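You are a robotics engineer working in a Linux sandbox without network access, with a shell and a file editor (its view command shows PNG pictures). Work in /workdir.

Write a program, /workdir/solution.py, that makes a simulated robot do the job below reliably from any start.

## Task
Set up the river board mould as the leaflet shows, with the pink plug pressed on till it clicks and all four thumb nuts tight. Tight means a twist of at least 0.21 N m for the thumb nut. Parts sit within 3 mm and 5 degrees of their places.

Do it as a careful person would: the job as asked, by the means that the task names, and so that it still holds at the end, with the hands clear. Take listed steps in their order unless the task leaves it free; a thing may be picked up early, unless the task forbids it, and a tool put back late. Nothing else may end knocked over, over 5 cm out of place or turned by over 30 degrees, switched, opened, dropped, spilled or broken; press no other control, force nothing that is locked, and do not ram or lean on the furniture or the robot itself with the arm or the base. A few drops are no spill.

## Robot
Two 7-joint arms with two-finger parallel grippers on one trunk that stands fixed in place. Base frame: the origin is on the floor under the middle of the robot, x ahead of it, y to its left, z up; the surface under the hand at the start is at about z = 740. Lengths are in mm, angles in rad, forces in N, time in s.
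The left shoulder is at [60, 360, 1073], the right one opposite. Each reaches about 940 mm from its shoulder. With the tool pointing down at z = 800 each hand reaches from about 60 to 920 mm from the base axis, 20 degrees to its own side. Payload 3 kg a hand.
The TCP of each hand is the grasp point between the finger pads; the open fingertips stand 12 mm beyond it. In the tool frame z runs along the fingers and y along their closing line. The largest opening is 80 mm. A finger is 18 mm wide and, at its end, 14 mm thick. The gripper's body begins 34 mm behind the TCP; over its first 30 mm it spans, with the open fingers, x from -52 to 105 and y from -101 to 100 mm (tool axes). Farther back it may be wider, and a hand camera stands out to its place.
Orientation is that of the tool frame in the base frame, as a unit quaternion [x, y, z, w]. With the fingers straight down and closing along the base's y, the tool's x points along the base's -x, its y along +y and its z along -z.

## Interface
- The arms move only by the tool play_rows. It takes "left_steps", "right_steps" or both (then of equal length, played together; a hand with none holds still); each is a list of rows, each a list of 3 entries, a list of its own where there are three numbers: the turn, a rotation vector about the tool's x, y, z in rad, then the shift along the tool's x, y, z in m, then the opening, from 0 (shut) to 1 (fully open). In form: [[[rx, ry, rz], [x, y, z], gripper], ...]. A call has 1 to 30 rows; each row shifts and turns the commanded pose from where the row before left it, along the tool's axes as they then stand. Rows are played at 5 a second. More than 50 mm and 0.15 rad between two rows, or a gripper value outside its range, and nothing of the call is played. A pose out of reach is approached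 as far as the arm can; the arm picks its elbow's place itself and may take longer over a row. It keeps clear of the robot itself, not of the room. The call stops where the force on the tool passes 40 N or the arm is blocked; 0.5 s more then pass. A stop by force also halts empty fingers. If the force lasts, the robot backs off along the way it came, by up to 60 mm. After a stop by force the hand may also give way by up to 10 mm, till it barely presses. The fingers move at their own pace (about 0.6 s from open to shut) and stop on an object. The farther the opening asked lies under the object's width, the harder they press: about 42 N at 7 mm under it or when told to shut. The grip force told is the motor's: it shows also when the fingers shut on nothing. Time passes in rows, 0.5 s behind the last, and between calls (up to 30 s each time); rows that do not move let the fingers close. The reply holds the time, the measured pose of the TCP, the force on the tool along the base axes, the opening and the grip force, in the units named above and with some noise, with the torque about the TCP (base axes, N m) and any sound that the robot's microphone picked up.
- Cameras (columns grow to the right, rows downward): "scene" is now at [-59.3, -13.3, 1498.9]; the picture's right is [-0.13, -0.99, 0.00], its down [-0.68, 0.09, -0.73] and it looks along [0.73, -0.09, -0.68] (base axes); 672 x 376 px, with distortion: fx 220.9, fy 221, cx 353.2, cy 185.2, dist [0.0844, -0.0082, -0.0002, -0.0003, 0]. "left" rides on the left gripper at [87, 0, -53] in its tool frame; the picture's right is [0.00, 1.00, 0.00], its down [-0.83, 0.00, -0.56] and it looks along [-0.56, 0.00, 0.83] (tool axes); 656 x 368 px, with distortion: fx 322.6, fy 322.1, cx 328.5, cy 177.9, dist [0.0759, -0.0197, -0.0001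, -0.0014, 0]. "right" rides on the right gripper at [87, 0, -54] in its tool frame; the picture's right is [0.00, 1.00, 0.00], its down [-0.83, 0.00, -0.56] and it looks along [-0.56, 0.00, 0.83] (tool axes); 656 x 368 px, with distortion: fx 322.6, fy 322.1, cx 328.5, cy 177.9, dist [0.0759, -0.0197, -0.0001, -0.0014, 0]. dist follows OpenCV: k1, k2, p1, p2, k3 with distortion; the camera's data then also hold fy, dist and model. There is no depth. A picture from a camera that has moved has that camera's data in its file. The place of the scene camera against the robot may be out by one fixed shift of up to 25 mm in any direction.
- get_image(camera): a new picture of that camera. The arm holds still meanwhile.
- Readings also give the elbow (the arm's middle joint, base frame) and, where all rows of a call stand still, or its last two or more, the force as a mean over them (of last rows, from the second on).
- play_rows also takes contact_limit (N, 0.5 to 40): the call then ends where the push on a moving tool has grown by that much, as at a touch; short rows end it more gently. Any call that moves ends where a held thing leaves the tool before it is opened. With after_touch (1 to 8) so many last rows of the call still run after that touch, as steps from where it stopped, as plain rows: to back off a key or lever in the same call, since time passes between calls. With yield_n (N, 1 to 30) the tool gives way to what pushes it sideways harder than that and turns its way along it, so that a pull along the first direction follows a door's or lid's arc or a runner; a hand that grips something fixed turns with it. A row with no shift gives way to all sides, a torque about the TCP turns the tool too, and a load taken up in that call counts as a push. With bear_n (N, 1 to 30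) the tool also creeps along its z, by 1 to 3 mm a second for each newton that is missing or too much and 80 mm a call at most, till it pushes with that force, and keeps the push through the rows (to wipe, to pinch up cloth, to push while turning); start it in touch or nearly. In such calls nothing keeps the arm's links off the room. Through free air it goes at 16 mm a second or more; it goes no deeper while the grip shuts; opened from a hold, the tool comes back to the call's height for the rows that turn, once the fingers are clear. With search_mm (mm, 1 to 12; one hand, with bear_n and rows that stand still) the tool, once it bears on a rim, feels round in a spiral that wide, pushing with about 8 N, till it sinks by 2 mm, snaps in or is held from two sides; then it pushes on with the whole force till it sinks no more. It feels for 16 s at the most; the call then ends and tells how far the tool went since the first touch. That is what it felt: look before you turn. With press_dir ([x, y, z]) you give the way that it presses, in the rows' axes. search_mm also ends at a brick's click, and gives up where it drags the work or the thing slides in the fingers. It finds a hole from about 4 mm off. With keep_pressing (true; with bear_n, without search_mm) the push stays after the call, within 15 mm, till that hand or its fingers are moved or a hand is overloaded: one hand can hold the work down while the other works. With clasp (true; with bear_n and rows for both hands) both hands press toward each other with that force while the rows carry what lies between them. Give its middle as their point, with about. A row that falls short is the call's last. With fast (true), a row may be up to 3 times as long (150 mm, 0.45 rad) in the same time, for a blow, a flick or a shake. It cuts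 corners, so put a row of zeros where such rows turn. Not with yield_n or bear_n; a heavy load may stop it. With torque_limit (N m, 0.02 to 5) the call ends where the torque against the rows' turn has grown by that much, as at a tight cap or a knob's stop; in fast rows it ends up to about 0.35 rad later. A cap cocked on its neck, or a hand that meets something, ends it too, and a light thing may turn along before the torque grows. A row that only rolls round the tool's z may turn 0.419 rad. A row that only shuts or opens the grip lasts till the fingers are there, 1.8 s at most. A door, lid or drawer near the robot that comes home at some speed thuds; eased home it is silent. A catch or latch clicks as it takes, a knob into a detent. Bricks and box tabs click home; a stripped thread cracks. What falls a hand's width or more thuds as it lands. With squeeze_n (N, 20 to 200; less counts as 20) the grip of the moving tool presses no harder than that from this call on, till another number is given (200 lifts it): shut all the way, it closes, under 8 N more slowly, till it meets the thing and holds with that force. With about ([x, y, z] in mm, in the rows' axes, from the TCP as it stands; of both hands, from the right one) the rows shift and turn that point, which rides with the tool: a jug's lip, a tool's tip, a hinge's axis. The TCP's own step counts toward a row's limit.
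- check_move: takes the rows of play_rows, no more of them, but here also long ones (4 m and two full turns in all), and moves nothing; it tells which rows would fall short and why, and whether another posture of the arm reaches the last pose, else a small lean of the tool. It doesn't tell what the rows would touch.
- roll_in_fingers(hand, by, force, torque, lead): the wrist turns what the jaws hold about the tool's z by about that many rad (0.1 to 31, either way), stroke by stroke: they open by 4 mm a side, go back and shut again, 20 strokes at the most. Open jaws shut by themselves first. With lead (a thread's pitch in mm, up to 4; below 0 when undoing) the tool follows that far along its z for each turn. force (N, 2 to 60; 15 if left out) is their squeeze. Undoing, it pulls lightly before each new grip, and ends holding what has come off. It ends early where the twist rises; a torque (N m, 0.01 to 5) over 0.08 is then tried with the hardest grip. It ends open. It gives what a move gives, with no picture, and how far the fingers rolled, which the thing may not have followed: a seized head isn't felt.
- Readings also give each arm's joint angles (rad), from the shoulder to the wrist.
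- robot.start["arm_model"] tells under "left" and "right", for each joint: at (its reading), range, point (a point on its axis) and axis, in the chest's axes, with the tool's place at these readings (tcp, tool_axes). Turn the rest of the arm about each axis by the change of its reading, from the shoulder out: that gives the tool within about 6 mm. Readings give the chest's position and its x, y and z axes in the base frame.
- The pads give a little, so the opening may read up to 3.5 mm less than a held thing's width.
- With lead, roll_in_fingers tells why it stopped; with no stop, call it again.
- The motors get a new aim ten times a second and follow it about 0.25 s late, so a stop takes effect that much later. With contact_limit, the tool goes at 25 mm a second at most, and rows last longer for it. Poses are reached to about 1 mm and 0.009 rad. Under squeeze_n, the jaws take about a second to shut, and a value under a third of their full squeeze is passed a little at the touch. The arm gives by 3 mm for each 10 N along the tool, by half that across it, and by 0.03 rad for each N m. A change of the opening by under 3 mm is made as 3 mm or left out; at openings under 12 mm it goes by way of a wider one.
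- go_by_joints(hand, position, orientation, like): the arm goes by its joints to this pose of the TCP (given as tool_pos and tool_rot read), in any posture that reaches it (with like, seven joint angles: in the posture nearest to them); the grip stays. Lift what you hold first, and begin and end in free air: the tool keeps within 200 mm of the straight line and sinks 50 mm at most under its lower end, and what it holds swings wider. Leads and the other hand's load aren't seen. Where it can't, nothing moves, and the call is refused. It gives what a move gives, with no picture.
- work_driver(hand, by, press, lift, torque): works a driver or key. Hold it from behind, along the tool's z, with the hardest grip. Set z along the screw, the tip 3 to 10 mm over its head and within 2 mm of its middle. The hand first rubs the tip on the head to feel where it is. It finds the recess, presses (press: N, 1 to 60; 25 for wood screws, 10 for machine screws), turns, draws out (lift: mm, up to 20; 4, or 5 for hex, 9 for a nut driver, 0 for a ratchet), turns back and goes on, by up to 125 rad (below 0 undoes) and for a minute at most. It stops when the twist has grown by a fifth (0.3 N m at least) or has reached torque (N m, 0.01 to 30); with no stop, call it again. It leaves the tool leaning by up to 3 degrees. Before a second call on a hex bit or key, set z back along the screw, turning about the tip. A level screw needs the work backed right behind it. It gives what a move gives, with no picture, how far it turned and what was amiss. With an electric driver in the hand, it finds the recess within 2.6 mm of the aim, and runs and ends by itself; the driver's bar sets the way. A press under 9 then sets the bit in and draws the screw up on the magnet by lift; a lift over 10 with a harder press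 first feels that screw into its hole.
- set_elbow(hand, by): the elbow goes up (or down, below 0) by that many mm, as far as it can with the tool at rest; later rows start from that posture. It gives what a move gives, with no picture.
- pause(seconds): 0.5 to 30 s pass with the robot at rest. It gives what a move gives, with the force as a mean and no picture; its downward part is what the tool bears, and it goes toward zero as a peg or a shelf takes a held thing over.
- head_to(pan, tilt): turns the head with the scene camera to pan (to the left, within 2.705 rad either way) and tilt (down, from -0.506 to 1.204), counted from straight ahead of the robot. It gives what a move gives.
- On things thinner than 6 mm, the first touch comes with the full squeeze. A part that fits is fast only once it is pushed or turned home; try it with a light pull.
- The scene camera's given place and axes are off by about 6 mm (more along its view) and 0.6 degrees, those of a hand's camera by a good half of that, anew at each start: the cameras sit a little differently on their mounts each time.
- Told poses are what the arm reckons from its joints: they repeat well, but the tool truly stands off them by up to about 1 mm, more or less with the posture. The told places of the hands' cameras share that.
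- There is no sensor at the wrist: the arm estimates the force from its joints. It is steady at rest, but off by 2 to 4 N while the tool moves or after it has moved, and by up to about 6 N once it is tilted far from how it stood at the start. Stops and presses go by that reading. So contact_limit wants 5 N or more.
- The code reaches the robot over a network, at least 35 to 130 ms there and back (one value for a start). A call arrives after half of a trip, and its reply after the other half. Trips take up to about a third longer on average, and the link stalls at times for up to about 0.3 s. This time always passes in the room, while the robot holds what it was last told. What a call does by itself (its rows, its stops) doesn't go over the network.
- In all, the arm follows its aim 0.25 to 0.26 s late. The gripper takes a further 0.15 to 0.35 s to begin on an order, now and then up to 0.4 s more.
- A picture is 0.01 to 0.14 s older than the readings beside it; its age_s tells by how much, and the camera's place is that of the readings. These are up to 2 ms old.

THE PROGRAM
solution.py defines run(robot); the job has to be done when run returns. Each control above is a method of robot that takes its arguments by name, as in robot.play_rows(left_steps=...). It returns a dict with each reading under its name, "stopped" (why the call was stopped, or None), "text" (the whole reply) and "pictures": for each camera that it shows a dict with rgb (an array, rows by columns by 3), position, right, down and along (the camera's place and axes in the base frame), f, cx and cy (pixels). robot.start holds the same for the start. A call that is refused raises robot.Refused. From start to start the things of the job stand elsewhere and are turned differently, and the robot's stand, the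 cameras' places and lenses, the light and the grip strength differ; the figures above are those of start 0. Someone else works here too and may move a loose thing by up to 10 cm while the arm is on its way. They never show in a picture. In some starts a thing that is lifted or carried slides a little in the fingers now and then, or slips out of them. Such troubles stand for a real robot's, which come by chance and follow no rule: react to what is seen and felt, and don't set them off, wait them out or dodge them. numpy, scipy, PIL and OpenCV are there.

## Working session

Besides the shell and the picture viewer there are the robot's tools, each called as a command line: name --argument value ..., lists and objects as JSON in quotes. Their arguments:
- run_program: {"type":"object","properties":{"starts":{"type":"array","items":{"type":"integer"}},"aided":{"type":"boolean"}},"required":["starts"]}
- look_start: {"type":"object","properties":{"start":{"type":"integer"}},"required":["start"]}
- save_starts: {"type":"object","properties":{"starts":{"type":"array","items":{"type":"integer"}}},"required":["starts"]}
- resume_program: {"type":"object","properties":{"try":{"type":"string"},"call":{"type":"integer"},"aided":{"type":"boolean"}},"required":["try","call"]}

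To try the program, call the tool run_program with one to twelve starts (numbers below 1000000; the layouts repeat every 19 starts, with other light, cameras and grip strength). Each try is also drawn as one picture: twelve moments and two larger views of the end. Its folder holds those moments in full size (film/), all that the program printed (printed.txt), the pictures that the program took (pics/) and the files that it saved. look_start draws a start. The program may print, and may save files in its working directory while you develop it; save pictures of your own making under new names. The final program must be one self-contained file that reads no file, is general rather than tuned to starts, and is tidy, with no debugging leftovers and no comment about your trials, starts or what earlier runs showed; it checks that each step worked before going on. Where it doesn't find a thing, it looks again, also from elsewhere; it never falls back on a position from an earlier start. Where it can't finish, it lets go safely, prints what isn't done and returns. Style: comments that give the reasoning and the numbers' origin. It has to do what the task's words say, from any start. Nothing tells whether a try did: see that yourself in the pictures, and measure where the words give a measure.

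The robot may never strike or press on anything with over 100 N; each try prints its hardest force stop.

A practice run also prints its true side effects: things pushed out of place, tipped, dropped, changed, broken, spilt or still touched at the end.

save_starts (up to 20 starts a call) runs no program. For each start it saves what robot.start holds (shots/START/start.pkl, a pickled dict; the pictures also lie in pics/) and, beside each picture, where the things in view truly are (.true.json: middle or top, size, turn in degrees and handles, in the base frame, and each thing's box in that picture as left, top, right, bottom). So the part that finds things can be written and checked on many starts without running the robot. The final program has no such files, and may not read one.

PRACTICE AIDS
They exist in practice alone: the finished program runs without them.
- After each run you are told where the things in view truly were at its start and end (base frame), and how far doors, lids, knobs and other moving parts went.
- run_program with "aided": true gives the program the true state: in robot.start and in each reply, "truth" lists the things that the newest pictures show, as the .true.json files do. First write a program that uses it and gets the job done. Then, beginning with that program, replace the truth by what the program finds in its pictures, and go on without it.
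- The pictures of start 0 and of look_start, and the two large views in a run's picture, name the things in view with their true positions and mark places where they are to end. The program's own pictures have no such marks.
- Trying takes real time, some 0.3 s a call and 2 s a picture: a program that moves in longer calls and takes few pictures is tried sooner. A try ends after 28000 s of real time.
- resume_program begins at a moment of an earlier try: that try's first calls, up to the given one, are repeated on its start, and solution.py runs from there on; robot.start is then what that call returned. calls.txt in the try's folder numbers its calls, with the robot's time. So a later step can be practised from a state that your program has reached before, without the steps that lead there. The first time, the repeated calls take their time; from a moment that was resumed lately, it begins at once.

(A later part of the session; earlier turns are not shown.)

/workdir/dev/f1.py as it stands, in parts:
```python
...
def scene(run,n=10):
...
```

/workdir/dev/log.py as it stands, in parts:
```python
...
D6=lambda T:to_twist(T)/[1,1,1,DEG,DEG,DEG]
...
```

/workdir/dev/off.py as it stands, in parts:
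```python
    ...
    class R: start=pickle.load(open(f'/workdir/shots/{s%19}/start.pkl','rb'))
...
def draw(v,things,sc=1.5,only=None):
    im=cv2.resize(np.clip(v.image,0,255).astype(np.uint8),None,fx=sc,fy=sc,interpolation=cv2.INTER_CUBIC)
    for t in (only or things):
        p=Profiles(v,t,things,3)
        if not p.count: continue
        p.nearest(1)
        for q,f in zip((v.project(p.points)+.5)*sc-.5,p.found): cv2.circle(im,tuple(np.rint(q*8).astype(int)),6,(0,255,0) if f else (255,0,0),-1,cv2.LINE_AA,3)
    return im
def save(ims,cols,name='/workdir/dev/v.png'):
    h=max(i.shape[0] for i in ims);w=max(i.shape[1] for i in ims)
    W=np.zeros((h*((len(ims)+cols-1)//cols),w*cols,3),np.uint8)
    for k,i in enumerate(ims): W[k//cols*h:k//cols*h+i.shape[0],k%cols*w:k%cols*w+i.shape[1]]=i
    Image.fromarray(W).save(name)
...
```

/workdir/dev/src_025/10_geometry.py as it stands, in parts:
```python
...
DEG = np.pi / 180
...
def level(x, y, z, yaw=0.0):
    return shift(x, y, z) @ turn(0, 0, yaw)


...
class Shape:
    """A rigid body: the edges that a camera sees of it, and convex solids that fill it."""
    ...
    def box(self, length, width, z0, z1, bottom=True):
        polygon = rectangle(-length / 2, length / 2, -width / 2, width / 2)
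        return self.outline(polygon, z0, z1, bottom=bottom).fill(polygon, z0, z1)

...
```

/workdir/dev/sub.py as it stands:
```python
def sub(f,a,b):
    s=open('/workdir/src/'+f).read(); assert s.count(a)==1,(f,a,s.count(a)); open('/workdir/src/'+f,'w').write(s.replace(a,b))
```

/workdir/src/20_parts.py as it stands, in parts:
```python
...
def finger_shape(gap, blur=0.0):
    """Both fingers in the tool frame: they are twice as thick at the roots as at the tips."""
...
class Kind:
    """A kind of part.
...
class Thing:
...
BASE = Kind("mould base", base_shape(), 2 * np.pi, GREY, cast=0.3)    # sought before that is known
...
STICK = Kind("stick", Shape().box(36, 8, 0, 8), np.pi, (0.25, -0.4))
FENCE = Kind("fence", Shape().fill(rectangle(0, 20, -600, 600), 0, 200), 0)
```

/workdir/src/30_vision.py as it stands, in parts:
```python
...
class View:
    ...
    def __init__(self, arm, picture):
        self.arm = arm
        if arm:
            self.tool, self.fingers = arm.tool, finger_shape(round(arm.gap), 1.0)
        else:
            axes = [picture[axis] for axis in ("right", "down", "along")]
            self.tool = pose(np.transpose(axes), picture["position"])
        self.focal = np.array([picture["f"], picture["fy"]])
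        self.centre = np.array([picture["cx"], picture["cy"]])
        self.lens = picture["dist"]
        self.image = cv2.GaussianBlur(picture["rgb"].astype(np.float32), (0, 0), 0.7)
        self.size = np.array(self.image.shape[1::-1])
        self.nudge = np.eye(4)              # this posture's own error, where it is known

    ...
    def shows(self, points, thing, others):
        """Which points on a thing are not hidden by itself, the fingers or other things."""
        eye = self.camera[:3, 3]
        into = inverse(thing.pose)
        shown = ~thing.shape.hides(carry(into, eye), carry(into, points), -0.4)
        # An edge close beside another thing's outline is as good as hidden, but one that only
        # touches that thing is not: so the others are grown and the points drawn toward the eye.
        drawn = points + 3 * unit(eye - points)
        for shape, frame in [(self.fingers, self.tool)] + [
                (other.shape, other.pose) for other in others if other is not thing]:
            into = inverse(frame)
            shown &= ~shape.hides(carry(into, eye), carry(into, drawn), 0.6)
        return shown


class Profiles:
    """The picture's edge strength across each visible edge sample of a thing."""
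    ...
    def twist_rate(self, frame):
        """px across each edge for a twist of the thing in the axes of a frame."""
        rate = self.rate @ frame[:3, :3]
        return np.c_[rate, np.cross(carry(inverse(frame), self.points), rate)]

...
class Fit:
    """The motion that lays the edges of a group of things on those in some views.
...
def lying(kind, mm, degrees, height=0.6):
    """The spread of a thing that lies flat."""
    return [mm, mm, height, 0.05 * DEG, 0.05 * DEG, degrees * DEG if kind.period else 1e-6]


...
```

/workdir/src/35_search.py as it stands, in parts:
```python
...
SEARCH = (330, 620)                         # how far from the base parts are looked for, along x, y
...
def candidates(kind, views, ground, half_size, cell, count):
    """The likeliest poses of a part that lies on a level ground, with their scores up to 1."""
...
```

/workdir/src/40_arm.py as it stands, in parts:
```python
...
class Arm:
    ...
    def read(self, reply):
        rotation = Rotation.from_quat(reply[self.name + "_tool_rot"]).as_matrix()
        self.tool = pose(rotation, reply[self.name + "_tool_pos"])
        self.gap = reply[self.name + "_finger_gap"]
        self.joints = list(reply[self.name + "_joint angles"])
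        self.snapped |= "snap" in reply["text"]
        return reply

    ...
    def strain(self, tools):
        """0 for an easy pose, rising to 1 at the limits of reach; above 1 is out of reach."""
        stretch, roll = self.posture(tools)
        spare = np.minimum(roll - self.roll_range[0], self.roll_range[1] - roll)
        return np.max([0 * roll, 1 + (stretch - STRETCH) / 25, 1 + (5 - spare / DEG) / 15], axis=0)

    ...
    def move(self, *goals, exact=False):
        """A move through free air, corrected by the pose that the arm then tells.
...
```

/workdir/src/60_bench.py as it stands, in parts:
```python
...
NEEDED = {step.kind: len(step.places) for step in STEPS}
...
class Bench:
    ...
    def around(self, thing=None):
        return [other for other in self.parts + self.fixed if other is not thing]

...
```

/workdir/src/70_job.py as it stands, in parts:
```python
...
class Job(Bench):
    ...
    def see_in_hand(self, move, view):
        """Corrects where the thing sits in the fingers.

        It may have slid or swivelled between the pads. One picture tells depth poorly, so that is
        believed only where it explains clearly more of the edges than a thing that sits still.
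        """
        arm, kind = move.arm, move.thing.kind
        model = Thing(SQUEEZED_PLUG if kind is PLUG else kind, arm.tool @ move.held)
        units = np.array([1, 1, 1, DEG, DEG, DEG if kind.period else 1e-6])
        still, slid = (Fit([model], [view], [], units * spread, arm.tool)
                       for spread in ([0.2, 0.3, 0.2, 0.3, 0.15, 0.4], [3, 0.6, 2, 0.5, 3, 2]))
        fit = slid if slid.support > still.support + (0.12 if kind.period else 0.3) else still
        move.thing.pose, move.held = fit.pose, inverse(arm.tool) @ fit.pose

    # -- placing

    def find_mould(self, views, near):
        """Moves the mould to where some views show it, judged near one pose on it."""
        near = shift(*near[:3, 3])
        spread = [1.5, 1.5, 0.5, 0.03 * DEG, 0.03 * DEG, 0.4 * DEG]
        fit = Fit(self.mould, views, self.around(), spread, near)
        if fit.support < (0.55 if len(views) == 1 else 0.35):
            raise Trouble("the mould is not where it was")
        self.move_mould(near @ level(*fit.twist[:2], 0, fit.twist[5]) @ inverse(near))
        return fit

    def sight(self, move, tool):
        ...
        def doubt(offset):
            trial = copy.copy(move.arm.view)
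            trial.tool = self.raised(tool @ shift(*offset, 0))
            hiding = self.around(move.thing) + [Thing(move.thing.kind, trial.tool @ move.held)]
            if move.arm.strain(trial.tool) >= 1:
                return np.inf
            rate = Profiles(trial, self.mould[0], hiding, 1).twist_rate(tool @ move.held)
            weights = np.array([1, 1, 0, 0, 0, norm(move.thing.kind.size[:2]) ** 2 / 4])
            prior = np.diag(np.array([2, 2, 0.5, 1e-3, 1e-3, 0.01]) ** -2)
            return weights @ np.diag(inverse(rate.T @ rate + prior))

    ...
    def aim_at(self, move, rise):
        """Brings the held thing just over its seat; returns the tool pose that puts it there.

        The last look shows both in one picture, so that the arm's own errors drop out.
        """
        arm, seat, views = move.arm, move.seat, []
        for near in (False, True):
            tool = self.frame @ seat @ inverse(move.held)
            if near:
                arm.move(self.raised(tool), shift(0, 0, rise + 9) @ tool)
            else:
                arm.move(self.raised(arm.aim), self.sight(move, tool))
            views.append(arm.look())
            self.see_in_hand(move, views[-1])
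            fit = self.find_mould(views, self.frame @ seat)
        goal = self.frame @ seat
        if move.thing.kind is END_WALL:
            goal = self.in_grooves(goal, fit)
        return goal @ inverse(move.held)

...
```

```bash
cd /workdir; cat dev/log.py dev/x3.py dev/x8.py dev/off.py dev/last.py dev/sub.py dev/dg.sh dev/chk.py; ls runs | tail -20
```

```text
# ---- development logging
import pickle, re, time, sys
LOG=open('log.txt','w'); REC={'views':[],'fits':[]}; STATE={'n':0}
np.set_printoptions(precision=2,suppress=True,linewidth=220)
D6=lambda T:to_twist(T)/[1,1,1,DEG,DEG,DEG]
def note(*a):
    print('#',*[D6(x) if isinstance(x,np.ndarray) and x.shape==(4,4) else (round(x,2) if isinstance(x,float) else x) for x in a],file=LOG,flush=True)
class Logged:
    def __init__(s,r): s.r=r; s.start=r.start; s.Refused=r.Refused
    def __getattr__(s,name):
        f=getattr(s.r,name)
        def call(**k):
            STATE['n']+=1
            try: r=f(**k)
            except Exception as e:
                print(STATE['n'],name,'REFUSED',e,file=LOG,flush=True); raise
            STATE['last']=r
            if name=='roll_in_fingers' and not STATE.get('keys'): STATE['keys']=1; print('KEYS',list(r),file=LOG)
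            if name=='get_image':
                print(STATE['n'],'image',k['camera'],file=LOG,flush=True); return r
            h='left' if 'left_steps' in k or k.get('hand')=='left' else 'right' if 'right_steps' in k or k.get('hand')=='right' else STATE.get('h','right')
            STATE['h']=h
            o={a:(len(b) if a.endswith('steps') else np.round(b,2).tolist() if isinstance(b,(list,float)) else b) for a,b in k.items()}
            extra=[l for l in r['text'].split('\n') if not re.match(r'(t|left_.*?|right_.*?|chest .*?|head .*?|truth):|.* joints allow|stopped in row',l) and l.strip()]
            print(STATE['n'],name[:4],str(o).replace("'",'').replace('_steps',''),'t',r.get('t'),np.array(r[h+'_tool_pos']),'F',np.array(r[h+'_force']),'J',np.round(r[h+'_joint angles'][:3],1),'REACH' if 'out of reach' in r['text'] else '','gap',r[h+'_finger_gap'],r[h+'_grip_force'],(r['stopped'] or '').replace('the force on the tool changed by as much as was asked; the commanded pose now lies on the row\'s line, as far along as the tool got','TOUCH'),' | '.join(extra)[:600] if (r['stopped'] or name!='play_rows' or len(k)>1 or 'sound' in r['text'] or 'hear' in r['text']) else '',file=LOG,flush=True)
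            return r
        return call
_vi=View.__init__
def _view(s,arm,p):
    _vi(s,arm,p); s.id=STATE['n']
    if not arm: return
    REC['views'].append(dict(id=s.id,arm=arm.name,tool=s.tool,gap=arm.gap,meta={k:v for k,v in p.items() if k!='rgb'},truth=STATE['last'].get('truth')))
View.__init__=_view
_fi=Fit.__init__
def _fit(s,group,views,others,spread,frame=None):
    t=time.time(); _fi(s,group,views,others,spread,frame)
    STATE.setdefault('sups',[]).append(s.support)
    if STATE.get('quiet'): return
    pk=lambda L:[(x.kind.name,x.pose) for x in L]
    REC['fits'].append(dict(group=pk(group),others=pk([o for o in others if o not in group]),views=[(v.id,v.arm.mount,v.nudge) for v in views],spread=spread,frame=frame,motion=s.motion,by=sys._getframe(1).f_code.co_name))
    k=np.array([1,1,1,DEG,DEG,DEG])
    print('  fit',len(REC['fits'])-1,sys._getframe(1).f_code.co_name,group[0].kind.name,len(group),'sup %.2f'%s.support,s.twist/k,'%.1fs'%(time.time()-t),file=LOG,flush=True)
Fit.__init__=_fit
def dump(): pickle.dump(REC,open('rec.pkl','wb'))
def wrapm(cls,name,before=None,after=None,quiet=False):
    f=getattr(cls,name)
    def g(s,*a,**k):
        if before: before(s,*a,**k)
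        q=STATE.get('quiet'); STATE['quiet']=q or quiet; t=time.time()
        try: r=f(s,*a,**k)
        except Trouble as e:
            if not getattr(e,'told',0): note('TROUBLE',name,e); e.told=1
            raise
        finally: STATE['quiet']=q
        STATE['dt']=time.time()-t
        if after: after(s,r,*a,**k)
        return r
    setattr(cls,name,g)
def off(arm,tool): return pose(tool[:3,:3]) @ inverse(tool) @ arm.tool @ inverse(pose(tool[:3,:3]))
def stock(s,r):
    note('stock %.0fs'%STATE['dt'],s.frame,{k.name:s.missing(k) for k in NEEDED if s.missing(k)},*[inverse(MOUNT)@a.mount for a in s.arms])
    note('  ',*[t.kind.name[:4]+str(np.rint(D6(inverse(s.frame)@t.pose)[[0,1,2,5]]).astype(int).tolist()).replace(' ','') for t in s.loose+s.fixed])
wrapm(Bench,'survey',after=stock,quiet=True); wrapm(Bench,'survey_again',after=stock,quiet=True)
wrapm(Job,'fit_part',before=lambda s,m,st,p:note('====',m.thing.kind.name,(inverse(s.frame)@m.thing.pose)[:2,3].round(),'->',p[:2,3],m.arm.name,m.hold.tool[:3,3],m.arm.heading(m.goal@m.grasp)/DEG,time.time()-T0))
wrapm(Job,'set_aside',before=lambda s,t,g,*c:note("==== STAGE",t.kind.name,len(c)),after=lambda s,r,t,g,*c:note('staged',inverse(s.frame)@t.pose,STATE['dt']))
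wrapm(Job,'lower',after=lambda s,r,a,tool,rise,*b:note('lowered',r,'rise',rise,off(a,tool)))
def _w0(s,d): STATE['w']=s.tool
wrapm(Arm,'wiggle',before=_w0,after=lambda s,r,d:note('wiggle at',STATE['w'][2,3]-752,'moved',s.tool[:3,3]-STATE['w'][:3,3]))
wrapm(Job,'press_plug',after=lambda s,r,a,tool:note('pressed',off(a,tool)))
wrapm(Job,'see_in_hand',after=lambda s,r,m,v,*a:note('held',m.held@m.grasp,'sup %.2f %.2f'%tuple(STATE['sups'][-2:])))
wrapm(Job,'lies_at',after=lambda s,r,t,p,v:note('checked',r,t.kind.name,inverse(s.frame@p)@t.pose,'sup %.2f'%STATE['sups'][-1]))
wrapm(Job,'tighten',after=lambda s,r,m:note('tight',r,s.frame))
wrapm(Job,'drag',before=lambda s,m:note('==== DRAG',m.thing.kind.name,inverse(s.frame)@m.origin,inverse(s.frame)@m.goal,m.arm.name,m.arm.heading(m.goal@m.grasp)/DEG))
wrapm(Bench,'balance_colours',after=lambda s,r,v:note('gains',*[a.gain for a in s.arms]))
for n in('choose','let_go','take','make_room','set_down','inspect'): wrapm(Job,n)
_run=run; T0=time.time()
def run(robot):
    try: _run(Logged(robot))
    except Exception:
        import traceback; traceback.print_exc(file=LOG); raise
    finally: note('END',time.time()-T0); dump()
def _run(robot):
    st=pickle.load(open('/workdir/dev/k25_13.pkl','rb')); first=st['start']
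    robot.start=dict(robot.start); now={h:robot.start[h+'_joint angles'] for h in('left','right')}
    robot.start.update(arm_model=first['arm_model']); robot.start.setdefault('chest position',first['chest position']); robot.start.setdefault('text','')
    STATE['last']=robot.start
    job=Job(robot); K={k.name:k for k in [BASE,STICK,FENCE,*NEEDED]}
    for a,g in zip(job.arms,([0.98,0.95,0.92],[1.06,1.05,1.07])):
        a.mount=st['mounts'][a.name]; a.first_joints=list(first[a.name+'_joint angles']); a.gain=np.array(g,np.float32)
    T=[Thing(K[n],p) for n,p in st['things']]
    job.mould=T[:3]; job.fixed=[t for t in T if t.kind in(STICK,FENCE)]; job.loose=[t for t in T[3:] if t not in job.fixed]; job.fences=np.array([210,545,545.])
    try:
        for step in STEPS[2:4]:
            places=list(step.places)
            while places: job.persist(lambda: job.fit_next(step,places))
    except Trouble as e: print('FAILED',e)
    job.make_way()
# offline harness
import glob,json,pickle,time,sys
from PIL import Image
for f in sorted(glob.glob("/workdir/src/*.py")): exec(compile(open(f).read(),f,'exec'))
np.set_printoptions(precision=2,suppress=True,linewidth=200)
KIT=[(BASE,0,0,0,0),(PLUG,130,-70,0,0),(MAPLE,20,-249.3,0,0),(WALNUT,20,248.7,0,0)]
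for s in(-1,1):
    KIT+=[(LONG_WALL,45,186*s,0,np.pi*(s>0)),(END_WALL,115,315*s,0,0),(BLOCK,-35,315*s,0,0),(BAR,90,370*s,8,0),(WASHER,55,428*s,8,0),(WASHER,120,428*s,8,0),(NUT,-38,372*s,0,0),(NUT,-15,431*s,0,0)]
def mkarms(s):
    class R: start=pickle.load(open(f'/workdir/shots/{s%19}/start.pkl','rb'))
    return {h:Arm(R,h) for h in('left','right')}
def truebase(s):
    t=[t for t in json.load(open(f'/workdir/shots/{s%19}/pics/000_scene.true.json'))['things']+json.load(open(f'/workdir/shots/{s%19}/pics/000_right.true.json'))['things'] if t['name']=='mould base'][0]
    return level(*t['centre'][:2],752,(t['yaw']+90)*DEG)
def loadrun(d,s):
    arms=mkarms(s); views=[]
    for f in sorted(glob.glob(d+'/pics/*.json')):
        h=f[:-5].split('_')[-1]
        if h=='scene' or '/000_' in f: continue
        p=json.load(open(f)); p['rgb']=np.array(Image.open(f[:-4]+'png').convert('RGB'))
        a=arms[h]; a.tool=pose(Rotation.from_matrix(np.array([p['right'],p['down'],p['along']]).T).as_matrix(),p['position'])@inverse(MOUNT)
        views.append(View(a,p))
    return arms,views
def draw(v,things,sc=1.5,only=None):
    im=cv2.resize(np.clip(v.image,0,255).astype(np.uint8),None,fx=sc,fy=sc,interpolation=cv2.INTER_CUBIC)
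    for t in (only or things):
        p=Profiles(v,t,things,3)
        if not p.count: continue
        p.nearest(1)
        for q,f in zip((v.project(p.points)+.5)*sc-.5,p.found): cv2.circle(im,tuple(np.rint(q*8).astype(int)),6,(0,255,0) if f else (255,0,0),-1,cv2.LINE_AA,3)
    return im
def save(ims,cols,name='/workdir/dev/v.png'):
    h=max(i.shape[0] for i in ims);w=max(i.shape[1] for i in ims)
    W=np.zeros((h*((len(ims)+cols-1)//cols),w*cols,3),np.uint8)
    for k,i in enumerate(ims): W[k//cols*h:k//cols*h+i.shape[0],k%cols*w:k%cols*w+i.shape[1]]=i
    Image.fromarray(W).save(name)
D6=lambda T:to_twist(T)/[1,1,1,DEG,DEG,DEG]
import sys,glob,numpy as np
from PIL import Image
ims=[]
for a in sys.argv[2:]:
    r,ks=a.split(':'); n,s=r.split('_'); fs=[f for f in sorted(glob.glob(f'/workdir/runs/{int(n):03d}_start{s}/pics/*t.png'))]
    ims+=[np.array(Image.open(fs[int(k)]).convert('RGB')) for k in ks.split(',')]
c=int(sys.argv[1]); h,w=ims[0].shape[:2]; W=np.zeros((h*((len(ims)+c-1)//c),w*c,3),np.uint8)
for k,i in enumerate(ims): W[k//c*h:k//c*h+h,k%c*w:k%c*w+w]=i
Image.fromarray(W).save('/workdir/dev/v.png')
def sub(f,a,b):
    s=open('/workdir/src/'+f).read(); assert s.count(a)==1,(f,a,s.count(a)); open('/workdir/src/'+f,'w').write(s.replace(a,b))
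#!/bin/bash
# short digest of runs: dev/dg.sh 017
for d in /workdir/runs/$1*; do f=$d/log.txt; echo "$(basename $d): go_by $(grep -c '^[0-9]* go_b' $f) reach $(grep -c REACH $f) maxJ3 $(grep -o 'J \[[^]]*\]' $f | tr -d 'J[]' | awk '{a=$3<0?-$3:$3; if(a>m)m=a} END{print m}') tight $(grep -c 'tight True' $f) $(grep -c 'heard.*thud' $f) thuds"
grep -n "^# \(TROUBLE\|lowered F\|checked F\|tight F\)\|REFUSED\|Error\|left the tool" $f | sed 's/  */ /g; s/F \[.*stopped in/../; s/; the commanded pose is now the measured one//' | cut -c1-140; done
# usage: paste "truly, at the end" lines on stdin; prints each part's error in the mould frame
import sys,re,numpy as np
P={'long wall':[(-67,0),(67,0)],'end wall':[(0,116),(0,-116)],'walnut slab':[(-35.6,0)],'maple slab':[(34.8,0)],'press block':[(0,55),(0,-55)],'clamp bar':[(0,55),(0,-55)],'thick washer':[(x,y) for x in(-67,67) for y in(55,-55)],'mould base':[(0,0)]}; P['thumb nut']=P['thick washer']
Z={'long wall':790,'end wall':790,'walnut slab':782,'maple slab':782,'press block':800,'clamp bar':813,'thick washer':819,'thumb nut':829,'mould base':792}
for l in sys.stdin:
    T=[(n.strip(),np.array(eval(p)),float(a)) for n,p,a in re.findall(r'([a-z ]+) middle (\[.*?\]), turned (\S+)',l)]
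    if not T: continue
    b=T[0]; a=np.radians(b[2]+90); R=np.array([[np.cos(a),-np.sin(a)],[np.sin(a),np.cos(a)]])
    L=np.array([(p[:2]-b[1][:2])@R for n,p,_ in T]); G=np.array([min(P[n],key=lambda g:np.hypot(*(q-g))) for (n,_,_),q in zip(T,L)],float)
    k=[i for i,t in enumerate(T) if 'slab' not in t[0] and 'block' not in t[0]]
    z,g=L[:,0]+1j*L[:,1],G[:,0]+1j*G[:,1]; r=np.sum((g[k]-g[k].mean())*np.conj(z[k]-z[k].mean())); r/=abs(r); e=(z-z[k].mean())*r+g[k].mean()-g
    print(l[:l.find('mould')][:12],len(T),'max other %.1f'%abs(e[k]).max(),'dz',max(abs(p[2]-Z[n]) for n,p,_ in T),'dyaw',max(abs((y-b[2]+45)%90-45) for n,_,y in T if 'washer' not in n and 'thumb' not in n),*['%s(%.1f,%.1f)'%(T[i][0][:6],e[i].real,e[i].imag) for i in range(len(T)) if i not in k])
025_start11
025_start13
025_start9
026_start13
027_start36
028_start36
029_start36
030_start37
030_start38
030_start39
030_start48
030_start49
030_start53
031_start40
031_start41
031_start42
031_start43
031_start44
031_start45
032_start45
```

```bash
cd /workdir; cat runs/031_start45/printed.txt; grep -n -i -E "support|walnut|Trying" runs/031_start45/log.txt | head -50
```

```text
Trying again: the mould is not where it was.
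The mould is set up.
63:# ==== walnut slab [ 21. 249.] -> [-35.   0.] left [ 8.26 -0.01 18.28] [-89.67   0.   -20.  ] 297.34
67:  fit 10 approach walnut slab 1 sup 1.00 [-1.3  -0.63  0.38 -0.   -0.   -0.07] 0.0s
70:  fit 11 approach walnut slab 1 sup 0.93 [-0.1   0.1   0.38 -0.    0.01 -0.14] 0.1s
75:  fit 12 <genexpr> walnut slab 1 sup 0.95 [-0.04  0.24 -0.06  0.02  0.09  0.03] 0.0s
76:  fit 13 <genexpr> walnut slab 1 sup 0.95 [-0.15  0.29 -0.03  0.14  0.1  -0.02] 0.0s
80:  fit 14 <genexpr> walnut slab 1 sup 0.99 [ 0.01  0.03  0.06  0.03  0.02 -0.04] 0.1s
81:  fit 15 <genexpr> walnut slab 1 sup 0.99 [-0.43  0.05  0.24  0.13  0.02 -0.09] 0.0s
86:  fit 17 <genexpr> walnut slab 1 sup 0.97 [-0.03 -0.01 -0.05  0.01 -0.02  0.02] 0.0s
87:  fit 18 <genexpr> walnut slab 1 sup 0.98 [-0.1  -0.01 -0.03  0.01 -0.02  0.02] 0.0s
112:# ==== walnut slab [ 19. 249.] -> [-35.   0.] right [ 7.96 -0.01 17.88] [90.29 -0.   25.  ] 343.19
116:  fit 20 approach walnut slab 1 sup 0.90 [ 0.55  0.08  0.08  0.    0.   -0.06] 0.0s
119:  fit 21 approach walnut slab 1 sup 0.98 [-1.28 -0.87  0.24  0.   -0.    0.54] 0.0s
124:  fit 22 <genexpr> walnut slab 1 sup 0.98 [ 0.01 -0.17  0.01 -0.12  0.02  0.45] 0.0s
125:  fit 23 <genexpr> walnut slab 1 sup 1.00 [ 1.22 -0.25  0.69 -0.02 -1.18  1.  ] 0.0s
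129:  fit 24 <genexpr> walnut slab 1 sup 0.94 [ 0.06  0.31 -0.12 -0.06  0.07  0.13] 0.0s
130:  fit 25 <genexpr> walnut slab 1 sup 0.94 [ 1.7   0.16 -0.51 -0.04 -0.14  0.2 ] 0.0s
135:  fit 27 <genexpr> walnut slab 1 sup 0.96 [ 0.09  0.04 -0.17 -0.    0.1  -0.09] 0.0s
136:  fit 28 <genexpr> walnut slab 1 sup 0.98 [ 1.73 -0.11 -0.21 -0.03 -0.11  0.  ] 0.0s
147:  fit 31 lies_at walnut slab 1 sup 0.98 [ 1.3   0.27  0.16 -0.   -0.   -0.24] 0.1s
148:# checked True walnut slab [ 1.3   0.27  0.16 -0.   -0.   -0.24] sup 0.98
871:  fit 227 inspect walnut slab 1 sup 0.95 [-0.84  0.52  0.02 -0.   -0.   -0.13] 0.1s
```

```bash
cd /workdir; cat dev/f1.py; sed -n 76,92p runs/031_start45/log.txt | cut -c1-170; ls runs/031_start45/pics | sed -n 1,80p | grep png | tr '\n' ' '; cat dev/g4.py
```

```text
exec(open('/workdir/dev/off.py').read())
def scene(run,n=10):
    d='/workdir/runs/%03d_start%s'%(int(run.split('_')[0]),run.split('_')[1]); s=int(run.split('_')[1])
    R=pickle.load(open(d+'/rec.pkl','rb')); arms=mkarms(s); views=[]
    fs=[f for f in sorted(glob.glob(d+'/pics/*t.png')) if '/000_' not in f]
    assert len(fs)==len(R['views'])
    ids={v['id']:v['arm'] for v in R['views']}
    for f in R['fits']:
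        for i,m,_ in f['views']: arms[ids[i]].mount=m
    for f,r in list(zip(fs,R['views'])):
        a=arms[r['arm']]; a.tool=r['tool']; a.gap=r['gap']
        views.append(lambda a=a,r=r,f=f:(setattr(a,'tool',r['tool']),setattr(a,'gap',r['gap']),View(a,dict(r['meta'],rgb=np.array(Image.open(f).convert('RGB')))))[2])
    return s,R,arms,views
if __name__=='__main__':
  ims=[]
  for run in sys.argv[1:]:
    s,R,arms,V=scene(run); views=[v() for v in V[-10:]]
    base=Thing(BASE,truebase(s)); base.pose=Fit([base],views,[],lying(BASE,2,1)).pose; known=[base]
    for k in LARGE+SMALL: known+=find(k,NEEDED[k],views,base.pose,known)
    for k in LARGE+SMALL:
        for _ in range(NEEDED[k]-sum(t.kind is k for t in known)):
            t0=time.time(); t=find_fallen(k,views,base.pose,known)
            print(run,k.name,t and D6(inverse(base.pose)@t.pose),t and round(Fit([t],views,known,lying(k,.3,.3)).support,2),'%.0fs'%(time.time()-t0),flush=True)
            if not t: break
            known.append(t)
            v=min(views,key=lambda v:norm(v.project(t.pose[:3,3])-v.centre)); im=draw(v,known,2,[t]); c=np.clip((v.project(t.pose[:3,3])*2).astype(int),130,[1312-130,736-130])
            ims.append(im[c[1]-130:c[1]+130,c[0]-130:c[0]+130])
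  save(ims,5)
  fit 13 <genexpr> walnut slab 1 sup 0.95 [-0.15  0.29 -0.03  0.14  0.1  -0.02] 0.0s
# held [ 0.17  0.24  0.03  0.02 -0.    0.03] sup 0.95 0.95
53 play {left: 16} t 133.3 [ 735.6 -128.7  886.7] F [-2.5  0.4  0.1] J [0.3 1.2 0.5]  gap 40.9 31.4  
54 image left
  fit 14 <genexpr> walnut slab 1 sup 0.99 [ 0.01  0.03  0.06  0.03  0.02 -0.04] 0.1s
  fit 15 <genexpr> walnut slab 1 sup 0.99 [-0.43  0.05  0.24  0.13  0.02 -0.09] 0.0s
# held [ 0.18  0.28  0.09  0.05  0.01 -0.01] sup 0.99 0.99
  fit 16 find_mould mould base 2 sup 0.97 [ 0.52  0.45  0.64  0.   -0.   -0.11] 0.1s
55 play {left: 9} t 135.9 [ 686.9 -161.7  799.4] F [-0.8  2.7 -1.9] J [0.4 1.2 0.5]  gap 40.9 32.1  
56 image left
  fit 17 <genexpr> walnut slab 1 sup 0.97 [-0.03 -0.01 -0.05  0.01 -0.02  0.02] 0.0s
  fit 18 <genexpr> walnut slab 1 sup 0.98 [-0.1  -0.01 -0.03  0.01 -0.02  0.02] 0.0s
# held [ 0.15  0.27  0.03  0.06 -0.01  0.01] sup 0.97 0.98
  fit 19 find_mould mould base 2 sup 0.33 [ 0.06  0.04  0.88 -0.01 -0.01 -0.1 ] 0.3s
# TROUBLE fit_part the mould is not where it was
57 play {left: 8} t 138.5 [ 687.1 -161.8  885.7] F [-0.7  1.4  0.5] J [0.3 1.1 0.5]  gap 40.9 32.0  
58 play {left: 19} t 142.8 [747.1  94.9 782.4] F [-1.4 -1.2 -0.1] J [ 0.5  0.9 -0.1]  gap 40.9 32.1  
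000_left.png 000_right.png 000_scene.png 003_right.png 006_right.png 008_right.png 011_right.png 013_right.png 016_right.png 020_left.png 022_left.png 025_left.png 027_left.png 030_left.png 035_right.png 038_right.png 043_right.png 045_right.png 048_right.png 058_left.png 060_left.png 065_left.png 068_left.png 070_left.png 080_right.png 082_right.png 085_right.png 088_left.png 091_left.png 093_left.png 097_right.png 099_right.png 104_right.png 106_right.png 109_right.png 115_right.png 118_right.png 120_right.png 124_right.png 127_right.png __name__='x'; exec(open('/workdir/dev/f1.py').read())
K={k.name:k for k in [BASE,STICK,FENCE,*NEEDED]}
run=sys.argv[1]; s,R,arms,V=scene(run); idx={r['id']:i for i,r in enumerate(R['views'])}
ims=[]
for f in R['fits']:
    if f['by']!='find_mould' or sum(n=='press block' for n,_ in f['group'])<1: continue
    T=[Thing(K[n],f['motion']@p) for n,p in f['group']]; v=V[idx[f['views'][-1][0]]](); B=T[0].pose
    T=[Thing(t.kind,p) for t,p in zip(T,Fit(T,[v],[],[.5,.5,.5,1e-4,1e-4,.002]).poses)]; B=T[0].pose
    out=[]
    for t in T:
        if t.kind is BLOCK:
            y=np.sign((inverse(B)@t.pose)[1,3]); g=Thing(BLOCK,B@level(0,55*y,40))
            fit=Fit([g],[v],[x for x in T if x is not t],lying(BLOCK,2,1,.1)); out.append('%s sup %.2f'%(D6(inverse(B)@fit.pose)[[0,1,5]].round(1),fit.support))
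    print(f['views'][-1][0],len(T),*out)
    if len(T)==20: ims.append(cv2.resize(np.clip(v.image,0,255).astype(np.uint8)[40:330,130:530],None,fx=1.7,fy=1.7,interpolation=cv2.INTER_CUBIC))
save(ims,2)
```

```bash
cd /workdir; cat > dev/h1.py <<'E'
__name__='x'; exec(open('/workdir/dev/f1.py').read())
K={k.name:k for k in [BASE,STICK,FENCE,*NEEDED]}
run=sys.argv[1]; s,R,arms,V=scene(run); idx={r['id']:i for i,r in enumerate(R['views'])}
f=R['fits'][int(sys.argv[2])]
T=[Thing(K[n],f['motion']@p) for n,p in f['group']]; O=[Thing(K[n],p) for n,p in f['others']]
vs=[V[idx[i]]() for i,_,_ in f['views']]
for v in vs:
    print(Fit(T,[v],O,[1.5,1.5,.5,.03*DEG,.03*DEG,.4*DEG]).support)
save([draw(v,T+O,1.5,T) for v in vs],1)
E
python3 dev/h1.py 31_45 19
```

```text
0.22282083466107597
0.888894636874468
```

View /workdir/dev/v.png

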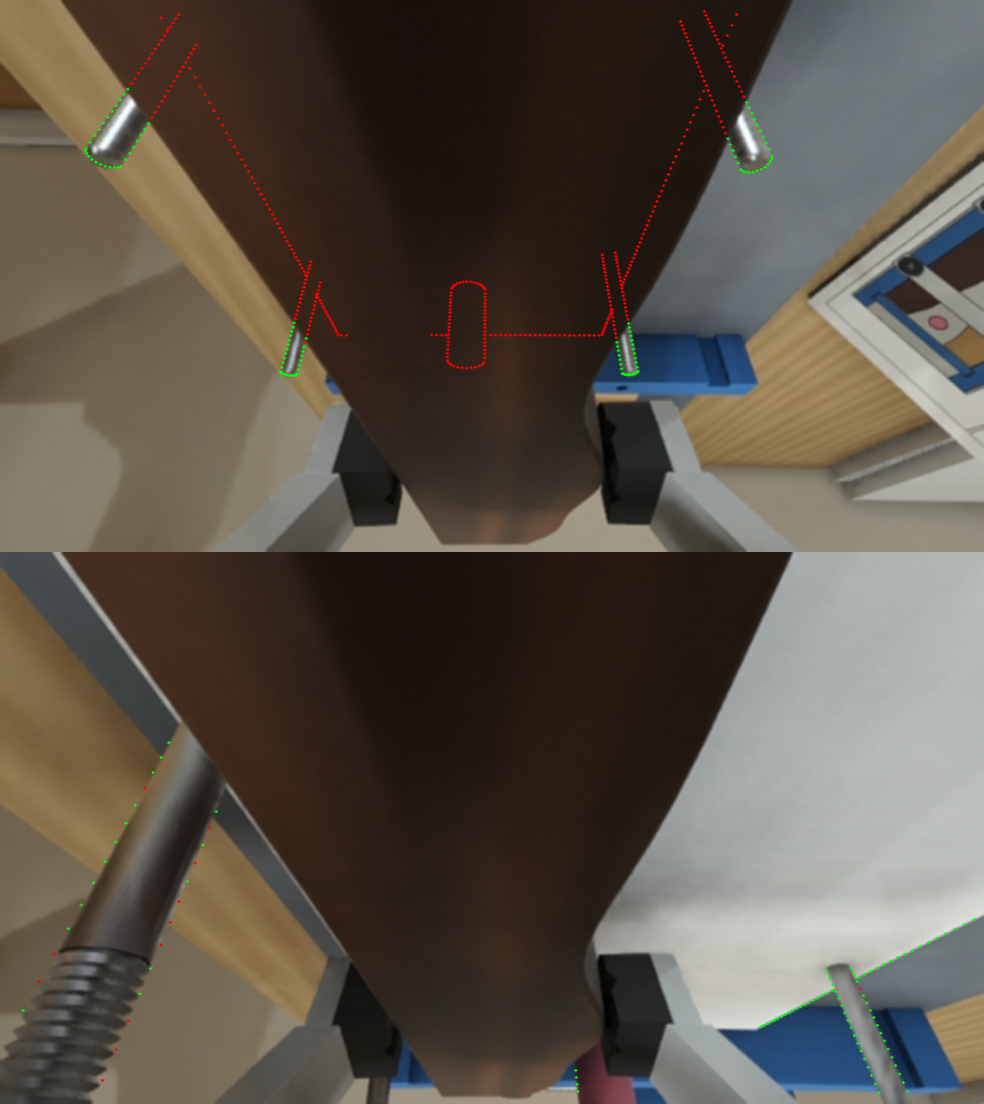

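```bash
cd /workdir; cp -r src dev/src_032; python3 - <<'E'
exec(open('dev/sub.py').read())
sub('30_vision.py','''        if arm:
            self.tool, self.fingers = arm.tool, finger_shape(round(arm.gap), 1.0)
''','''        if arm:                             # the shapes that ride on the tool, and their poses on it
            self.tool, self.riders = arm.tool, [(finger_shape(round(arm.gap), 1.0), np.eye(4))]
''')
sub('30_vision.py','''"""Which points on a thing are not hidden by itself, the fingers or other things."""''',
 '''"""Which points on a thing are not hidden by itself, the hand or other things."""''')
sub('30_vision.py','''        for shape, frame in [(self.fingers, self.tool)] + [
''','''        for shape, frame in [(shape, self.tool @ held) for shape, held in self.riders] + [
''')
sub('70_job.py','''        move.thing.pose, move.held = fit.pose, inverse(arm.tool) @ fit.pose
''','''        move.thing.pose, move.held = fit.pose, inverse(arm.tool) @ fit.pose
        view.riders.append((model.shape, move.held))
''')
sub('70_job.py','''    def find_mould(self, views, near):
''','''    def find_mould(self, views, near, held=None):
''')
sub('70_job.py','''        fit = Fit(self.mould, views, self.around(), spread, near)
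        if fit.support < (0.55 if len(views) == 1 else 0.35):
''','''        fit = Fit(self.mould, views, self.around(held), spread, near)
        if fit.support < 0.55:
''')
sub('70_job.py','''            hiding = self.around(move.thing) + [Thing(move.thing.kind, trial.tool @ move.held)]
            if move.arm.strain(trial.tool) >= 1:
                return np.inf
            rate = Profiles(trial, self.mould[0], hiding, 1).twist_rate(tool @ move.held)
''','''            if move.arm.strain(trial.tool) >= 1:
                return np.inf
            edges = Profiles(trial, self.mould[0], self.around(move.thing), 1)
            rate = edges.twist_rate(tool @ move.held)
''')
sub('70_job.py','''            fit = self.find_mould(views, self.frame @ seat)
''','''            fit = self.find_mould(views, self.frame @ seat, move.thing)
''')
E
cat > dev/h2.py <<'E'
__name__='x'; exec(open('/workdir/dev/f1.py').read())
K={k.name:k for k in [BASE,STICK,FENCE,*NEEDED]}
for run in sys.argv[1:]:
  s,R,arms,V=scene(run); idx={r['id']:i for i,r in enumerate(R['views'])}; out=[]
  for n,f in enumerate(R['fits']):
    if f['by']!='find_mould' or len(f['views'])!=2: continue
    T=[Thing(K[n],p) for n,p in f['group']]; O=[Thing(K[n],p) for n,p in f['others']]
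    vs=[V[idx[i]]() for i,_,_ in f['views']]
    h=min(O,key=lambda t:norm((t.pose-R['fits'][n-1]['motion']@R['fits'][n-1]['group'][0][1])[:3,3]))
    old=Fit(T,vs,O,f['spread'],f['frame'])
    for v in vs: v.riders.append((h.shape,inverse(vs[1].tool)@h.pose))
    new=Fit(T,vs,[o for o in O if o is not h],f['spread'],f['frame'])
    out.append((h.kind.name,old.support,new.support,norm((old.twist-new.twist)[:2]),abs(old.twist-new.twist)[5]/DEG))
  a=np.array([o[1:] for o in out]); print(run,len(out),'old min %.2f new min %.2f (%s) median %.2f; change max %.2f (%s) med %.2f mm, %.2f deg'%(a[:,0].min(),a[:,1].min(),out[a[:,1].argmin()][0],np.median(a[:,1]),a[:,2].max(),out[a[:,2].argmax()][0],np.median(a[:,2]),a[:,3].max()),flush=True)
E
python3 dev/h2.py 31_40 31_41 31_42 31_43 31_44 31_45 30_37 30_38 30_39 30_48 30_49 30_53
```

```text
31_40 19 old min 0.60 new min 0.78 (thumb nut) median 0.94; change max 0.30 (maple slab) med 0.02 mm, 0.13 deg
31_41 20 old min 0.46 new min 0.85 (walnut slab) median 0.96; change max 0.47 (thumb nut) med 0.02 mm, 0.18 deg
31_42 19 old min 0.56 new min 0.92 (clamp bar) median 0.95; change max 0.06 (walnut slab) med 0.02 mm, 0.03 deg
31_43 19 old min 0.55 new min 0.72 (thumb nut) median 0.95; change max 0.13 (clamp bar) med 0.04 mm, 0.06 deg
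31_44 20 old min 0.34 new min 0.82 (maple slab) median 0.96; change max 0.13 (end wall) med 0.02 mm, 0.03 deg
31_45 20 old min 0.33 new min 0.89 (thumb nut) median 0.96; change max 0.25 (press block) med 0.02 mm, 0.08 deg
30_37 20 old min 0.46 new min 0.86 (washer) median 0.95; change max 0.18 (maple slab) med 0.02 mm, 0.05 deg
30_38 20 old min 0.62 new min 0.84 (clamp bar) median 0.94; change max 0.23 (end wall) med 0.03 mm, 0.03 deg
30_39 19 old min 0.69 new min 0.89 (clamp bar) median 0.95; change max 0.11 (washer) med 0.03 mm, 0.03 deg
30_48 19 old min 0.47 new min 0.86 (maple slab) median 0.96; change max 0.20 (maple slab) med 0.03 mm, 0.06 deg
30_49 19 old min 0.40 new min 0.89 (walnut slab) median 0.93; change max 0.19 (washer) med 0.05 mm, 0.07 deg
30_53 19 old min 0.53 new min 0.94 (maple slab) median 0.96; change max 0.35 (clamp bar) med 0.04 mm, 0.12 deg
```

```bash
cd /workdir; grep -n "met something\|==== thumb\|^# stock\|^#    " runs/031_start42/log.txt | cut -c1-330; L=$(grep -n "met something" runs/031_start42/log.txt | head -1 | cut -d: -f1); sed -n "$((L-10)),$((L+1))p" runs/031_start42/log.txt | cut -c1-200
```

```text
26:# stock 257s [ 730.34 -166.3   751.77    0.     -0.      2.05] {} [ 0.57 -0.57  0.54  0.02  0.35 -0.42] [-2.82 -0.35 -2.54 -0.16 -0.    0.03]
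27:#    long[45,186,0,180] long[45,-186,0,0] mapl[20,-250,0,0] waln[20,249,0,0] clam[90,370,8,0] clam[90,-370,8,0] end [115,315,0,0] end [115,-315,0,0] pres[-35,315,0,0] pres[-35,-315,0,0] plug[130,-70,0,0] thum[-15,431,0,0] thum[-15,-432,0,0] thum[-38,372,1,0] thum[-38,-373,0,0] wash[55,-429,8,0] wash[120,-429,8,0] wash[55,428,
627:# ==== thumb nut [-37. 373.] -> [-67.  55.] left [ 0.  0. 16.] [-42.98   0.    -0.  ] 784.0
674:# ==== thumb nut [ -38. -372.] -> [ 67. -55.] right [ 0.  0. 16.] [17.09  0.   -0.  ] 1041.39
721:# ==== thumb nut [ -15. -432.] -> [-67. -55.] right [ 0.  0. 16.] [17.24  0.   -0.  ] 1276.08
744:# stock 19s [ 728.8  -166.46  751.77    0.      0.      1.94] {} [ 0.57 -0.57  0.54  0.02  0.35 -0.42] [-2.82 -0.35 -2.54 -0.16 -0.    0.03]
745:#    thum[-14,431,0,0] thum[33,-392,1,0] stic[57,-428,0,-2] stic[122,-428,0,-2] stic[56,428,0,-2] stic[121,428,0,-2] fenc[210,0,0,0] fenc[0,545,0,90] fenc[0,-545,0,-90]
746:# ==== thumb nut [  33. -392.] -> [-67. -55.] right [ 0.  0. 16.] [16.94  0.    0.  ] 1300.02
756:# TROUBLE take the fingers met something beside the thumb nut
772:# stock 22s [ 728.89 -166.24  751.77    0.      0.      1.99] {} [ 0.57 -0.57  0.54  0.02  0.35 -0.42] [-2.82 -0.35 -2.54 -0.16 -0.    0.03]
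773:#    thum[-14,431,0,0] thum[32,-392,0,0] stic[56,-429,0,-2] stic[121,-429,0,-2] stic[56,428,0,-2] stic[121,428,0,-2] fenc[210,0,0,0] fenc[0,545,0,90] fenc[0,-545,0,-90]
774:# ==== thumb nut [  32. -392.] -> [-67. -55.] right [ 0.  0. 16.] [16.99  0.   -0.  ] 1331.25
783:# TROUBLE take the fingers met something beside the thumb nut
798:# stock 16s [ 728.71 -166.64  751.77    0.      0.      2.09] {} [ 0.57 -0.57  0.54  0.02  0.35 -0.42] [-2.82 -0.35 -2.54 -0.16 -0.    0.03]
799:#    thum[-13,431,0,0] thum[32,-392,0,0] stic[56,-428,0,-2] stic[121,-428,0,-2] stic[57,428,0,-2] stic[122,428,0,-2] fenc[210,0,0,0] fenc[0,545,0,90] fenc[0,-545,0,-90]
800:# ==== thumb nut [  32. -392.] -> [-67. -55.] right [ 0.  0. 16.] [17.09 -0.    0.  ] 1357.88
810:# TROUBLE take the fingers met something beside the thumb nut
826:# stock 18s [ 728.83 -166.28  751.77    0.      0.      2.11] {} [ 0.57 -0.57  0.54  0.02  0.35 -0.42] [-2.82 -0.35 -2.54 -0.16 -0.    0.03]
827:#    thum[-13,431,0,0] thum[32,-392,0,0] stic[55,-429,0,-2] stic[120,-429,0,-2] stic[57,428,0,-2] stic[122,428,0,-2] fenc[210,0,0,0] fenc[0,545,0,90] fenc[0,-545,0,-90]
828:# ==== thumb nut [  32. -392.] -> [-67. -55.] right [ 0.  0. 16.] [17.11  0.    0.  ] 1385.7
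892:# ==== thumb nut [-20. 180.] -> [67. 55.] right [ 0.  0. 16.] [17.2  0.   0. ] 1631.95
# ==== thumb nut [  33. -392.] -> [-67. -55.] right [ 0.  0. 16.] [16.94  0.    0.  ] 1300.02
441 play {left: 22} t 1118.2 [ 440.3  449.9 1032.8] F [ 0.4 -0.6  0.1] J [-0.7 -0.5  0.4]  gap 79.5 0.0  
442 go_b {hand: left, position: [439.9, 450.0, 1032.9], like: [0.23, 0.08, 0.08, 2.1, -0.01, 0.97, 0.31], orientation: [0.0, 1.0, 0.0, 0.0]} t 1119.8 [ 440.1  449.6 1033.1] F [-0.3  0.1  0.5] J [-0.1 
443 play {right: 12} t 1122.8 [ 773.3 -557.3  885.3] F [ 0.5  1.2 -1.1] J [-0.3  0.8  0.1]  gap 37.2 0.0  
444 image right
  fit 192 approach thumb nut 1 sup 0.73 [ 0.32  0.19 -0.11  0.    0.    0.  ] 0.1s
445 play {right: 5} t 1124.4 [ 774.3 -557.1  796.2] F [-1.2  0.5 -2.1] J [-0.3  1.   0.1]  gap 37.2 0.0  
446 image right
  fit 193 approach thumb nut 1 sup 0.80 [-0.38 -0.01 -0.18  0.    0.    0.  ] 0.0s
447 play {right: 10, contact_limit: 10} t 1127.0 [ 774.  -557.   772.2] F [-1.5 -0.7 -1.2] J [-0.3  1.   0.1]  gap 37.2 0.1 stopped in row 10 (right hand): TOUCH 
# TROUBLE take the fingers met something beside the thumb nut
448 play {right: 9} t 1129.3 [ 773.7 -557.   886. ] F [-0.3  0.  -1.5] J [-0.3  0.8  0.1]  gap 37.2 0.0  
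```

```bash
cd /workdir; cat > dev/h3.py <<'E'
__name__='x'; exec(open('/workdir/dev/f1.py').read())
run=sys.argv[1]; s,R,arms,V=scene(run); idx={r['id']:i for i,r in enumerate(R['views'])}
save([np.clip(V[idx[int(i)]]().image,0,255).astype(np.uint8) for i in sys.argv[3:]],int(sys.argv[2]))
E
python3 dev/h3.py 31_42 2 444 446
```

```text
(no output)
```

View /workdir/dev/v.png

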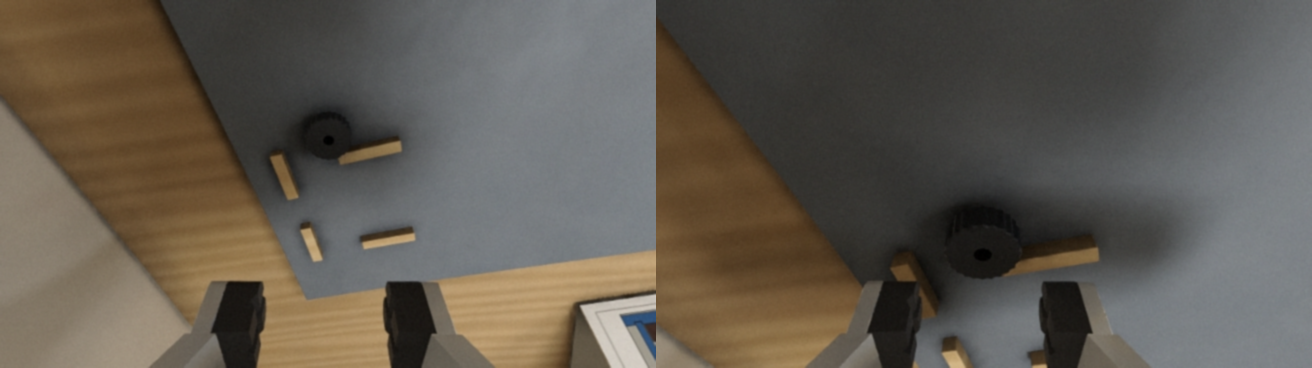

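```bash
cd /workdir; cat > dev/h4.py <<'E'
__name__='x'; exec(open('/workdir/dev/f1.py').read())
run=sys.argv[1]; s,R,arms,V=scene(run); idx={r['id']:i for i,r in enumerate(R['views'])}
print([ (r['id'],r['arm'][0]) for r in R['views'] if 420<r['id']<447])
vs=[V[i]() for i,r in enumerate(R['views']) if 428<r['id']<447]
B=level(728.8,-166.46,751.77,1.94*DEG)
for sc,f in candidates(STICK,vs,B,SEARCH,2,14):
    best=None
    for L in (36,40,44,48):
      for W in (6,8,10):
        k=Kind('s',Shape().box(L,W,0,8),np.pi); fit=Fit([Thing(k,f)],vs,[],lying(k,3,2,.1))
        if best is None or fit.support>best[0]: best=(round(fit.support,2),L,W,D6(inverse(B)@fit.pose)[[0,1,5]].round(1))
    print('%.2f'%sc,D6(inverse(B)@f)[[0,1,5]].round(0),best)
E
python3 dev/h4.py 31_42
```

```text
[(423, 'r'), (425, 'r'), (428, 'r'), (430, 'r'), (432, 'r'), (436, 'l'), (438, 'l'), (440, 'l'), (444, 'r'), (446, 'r')]
0.83 [  52. -366.   88.] (np.float64(0.82), 36, 8, array([  52.5, -367.9,   90. ]))
0.83 [ 124. -428.   -0.] (np.float64(0.95), 36, 8, array([ 122.9, -427.8,    0.3]))
0.81 [ 56. 428.  -0.] (np.float64(0.92), 36, 8, array([ 56.3, 427.9,   0.1]))
0.77 [122. 428.  -0.] (np.float64(0.93), 36, 8, array([121.2, 428. ,  -0. ]))
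0.72 [ -70. -460.   -0.] (np.float64(0.5), 40, 8, array([ -68.6, -459.5,    0.1]))
0.71 [130. 370.  88.] (np.float64(0.96), 40, 8, array([131.2, 370. ,  89.4]))
0.71 [-78. 612. 176.] (np.float64(0.72), 40, 6, array([-75.5, 611.3, 177.5]))
0.71 [-172.  506.  176.] (np.float64(0.54), 36, 8, array([-171.5,  506. ,  176.2]))
0.70 [-162.   66.   88.] (np.float64(0.53), 36, 6, array([-167.3,   65.3,   88.6]))
0.70 [ 328. -222.   -0.] (np.float64(0.71), 36, 10, array([ 325.5, -223.3,    1.7]))
0.70 [-70. 610.  -0.] (np.float64(0.67), 40, 6, array([-70.3, 611.1,  -1.3]))
0.70 [  58. -426.   -0.] (np.float64(0.85), 36, 8, array([  57.6, -428. ,   -0.1]))
0.69 [-58. 610.  -0.] (np.float64(0.63), 48, 6, array([-58.6, 610.7,  -1.5]))
0.69 [-170.  -44.  101.] (np.float64(0.65), 40, 10, array([-168.9,  -44.3,  101.4]))
```

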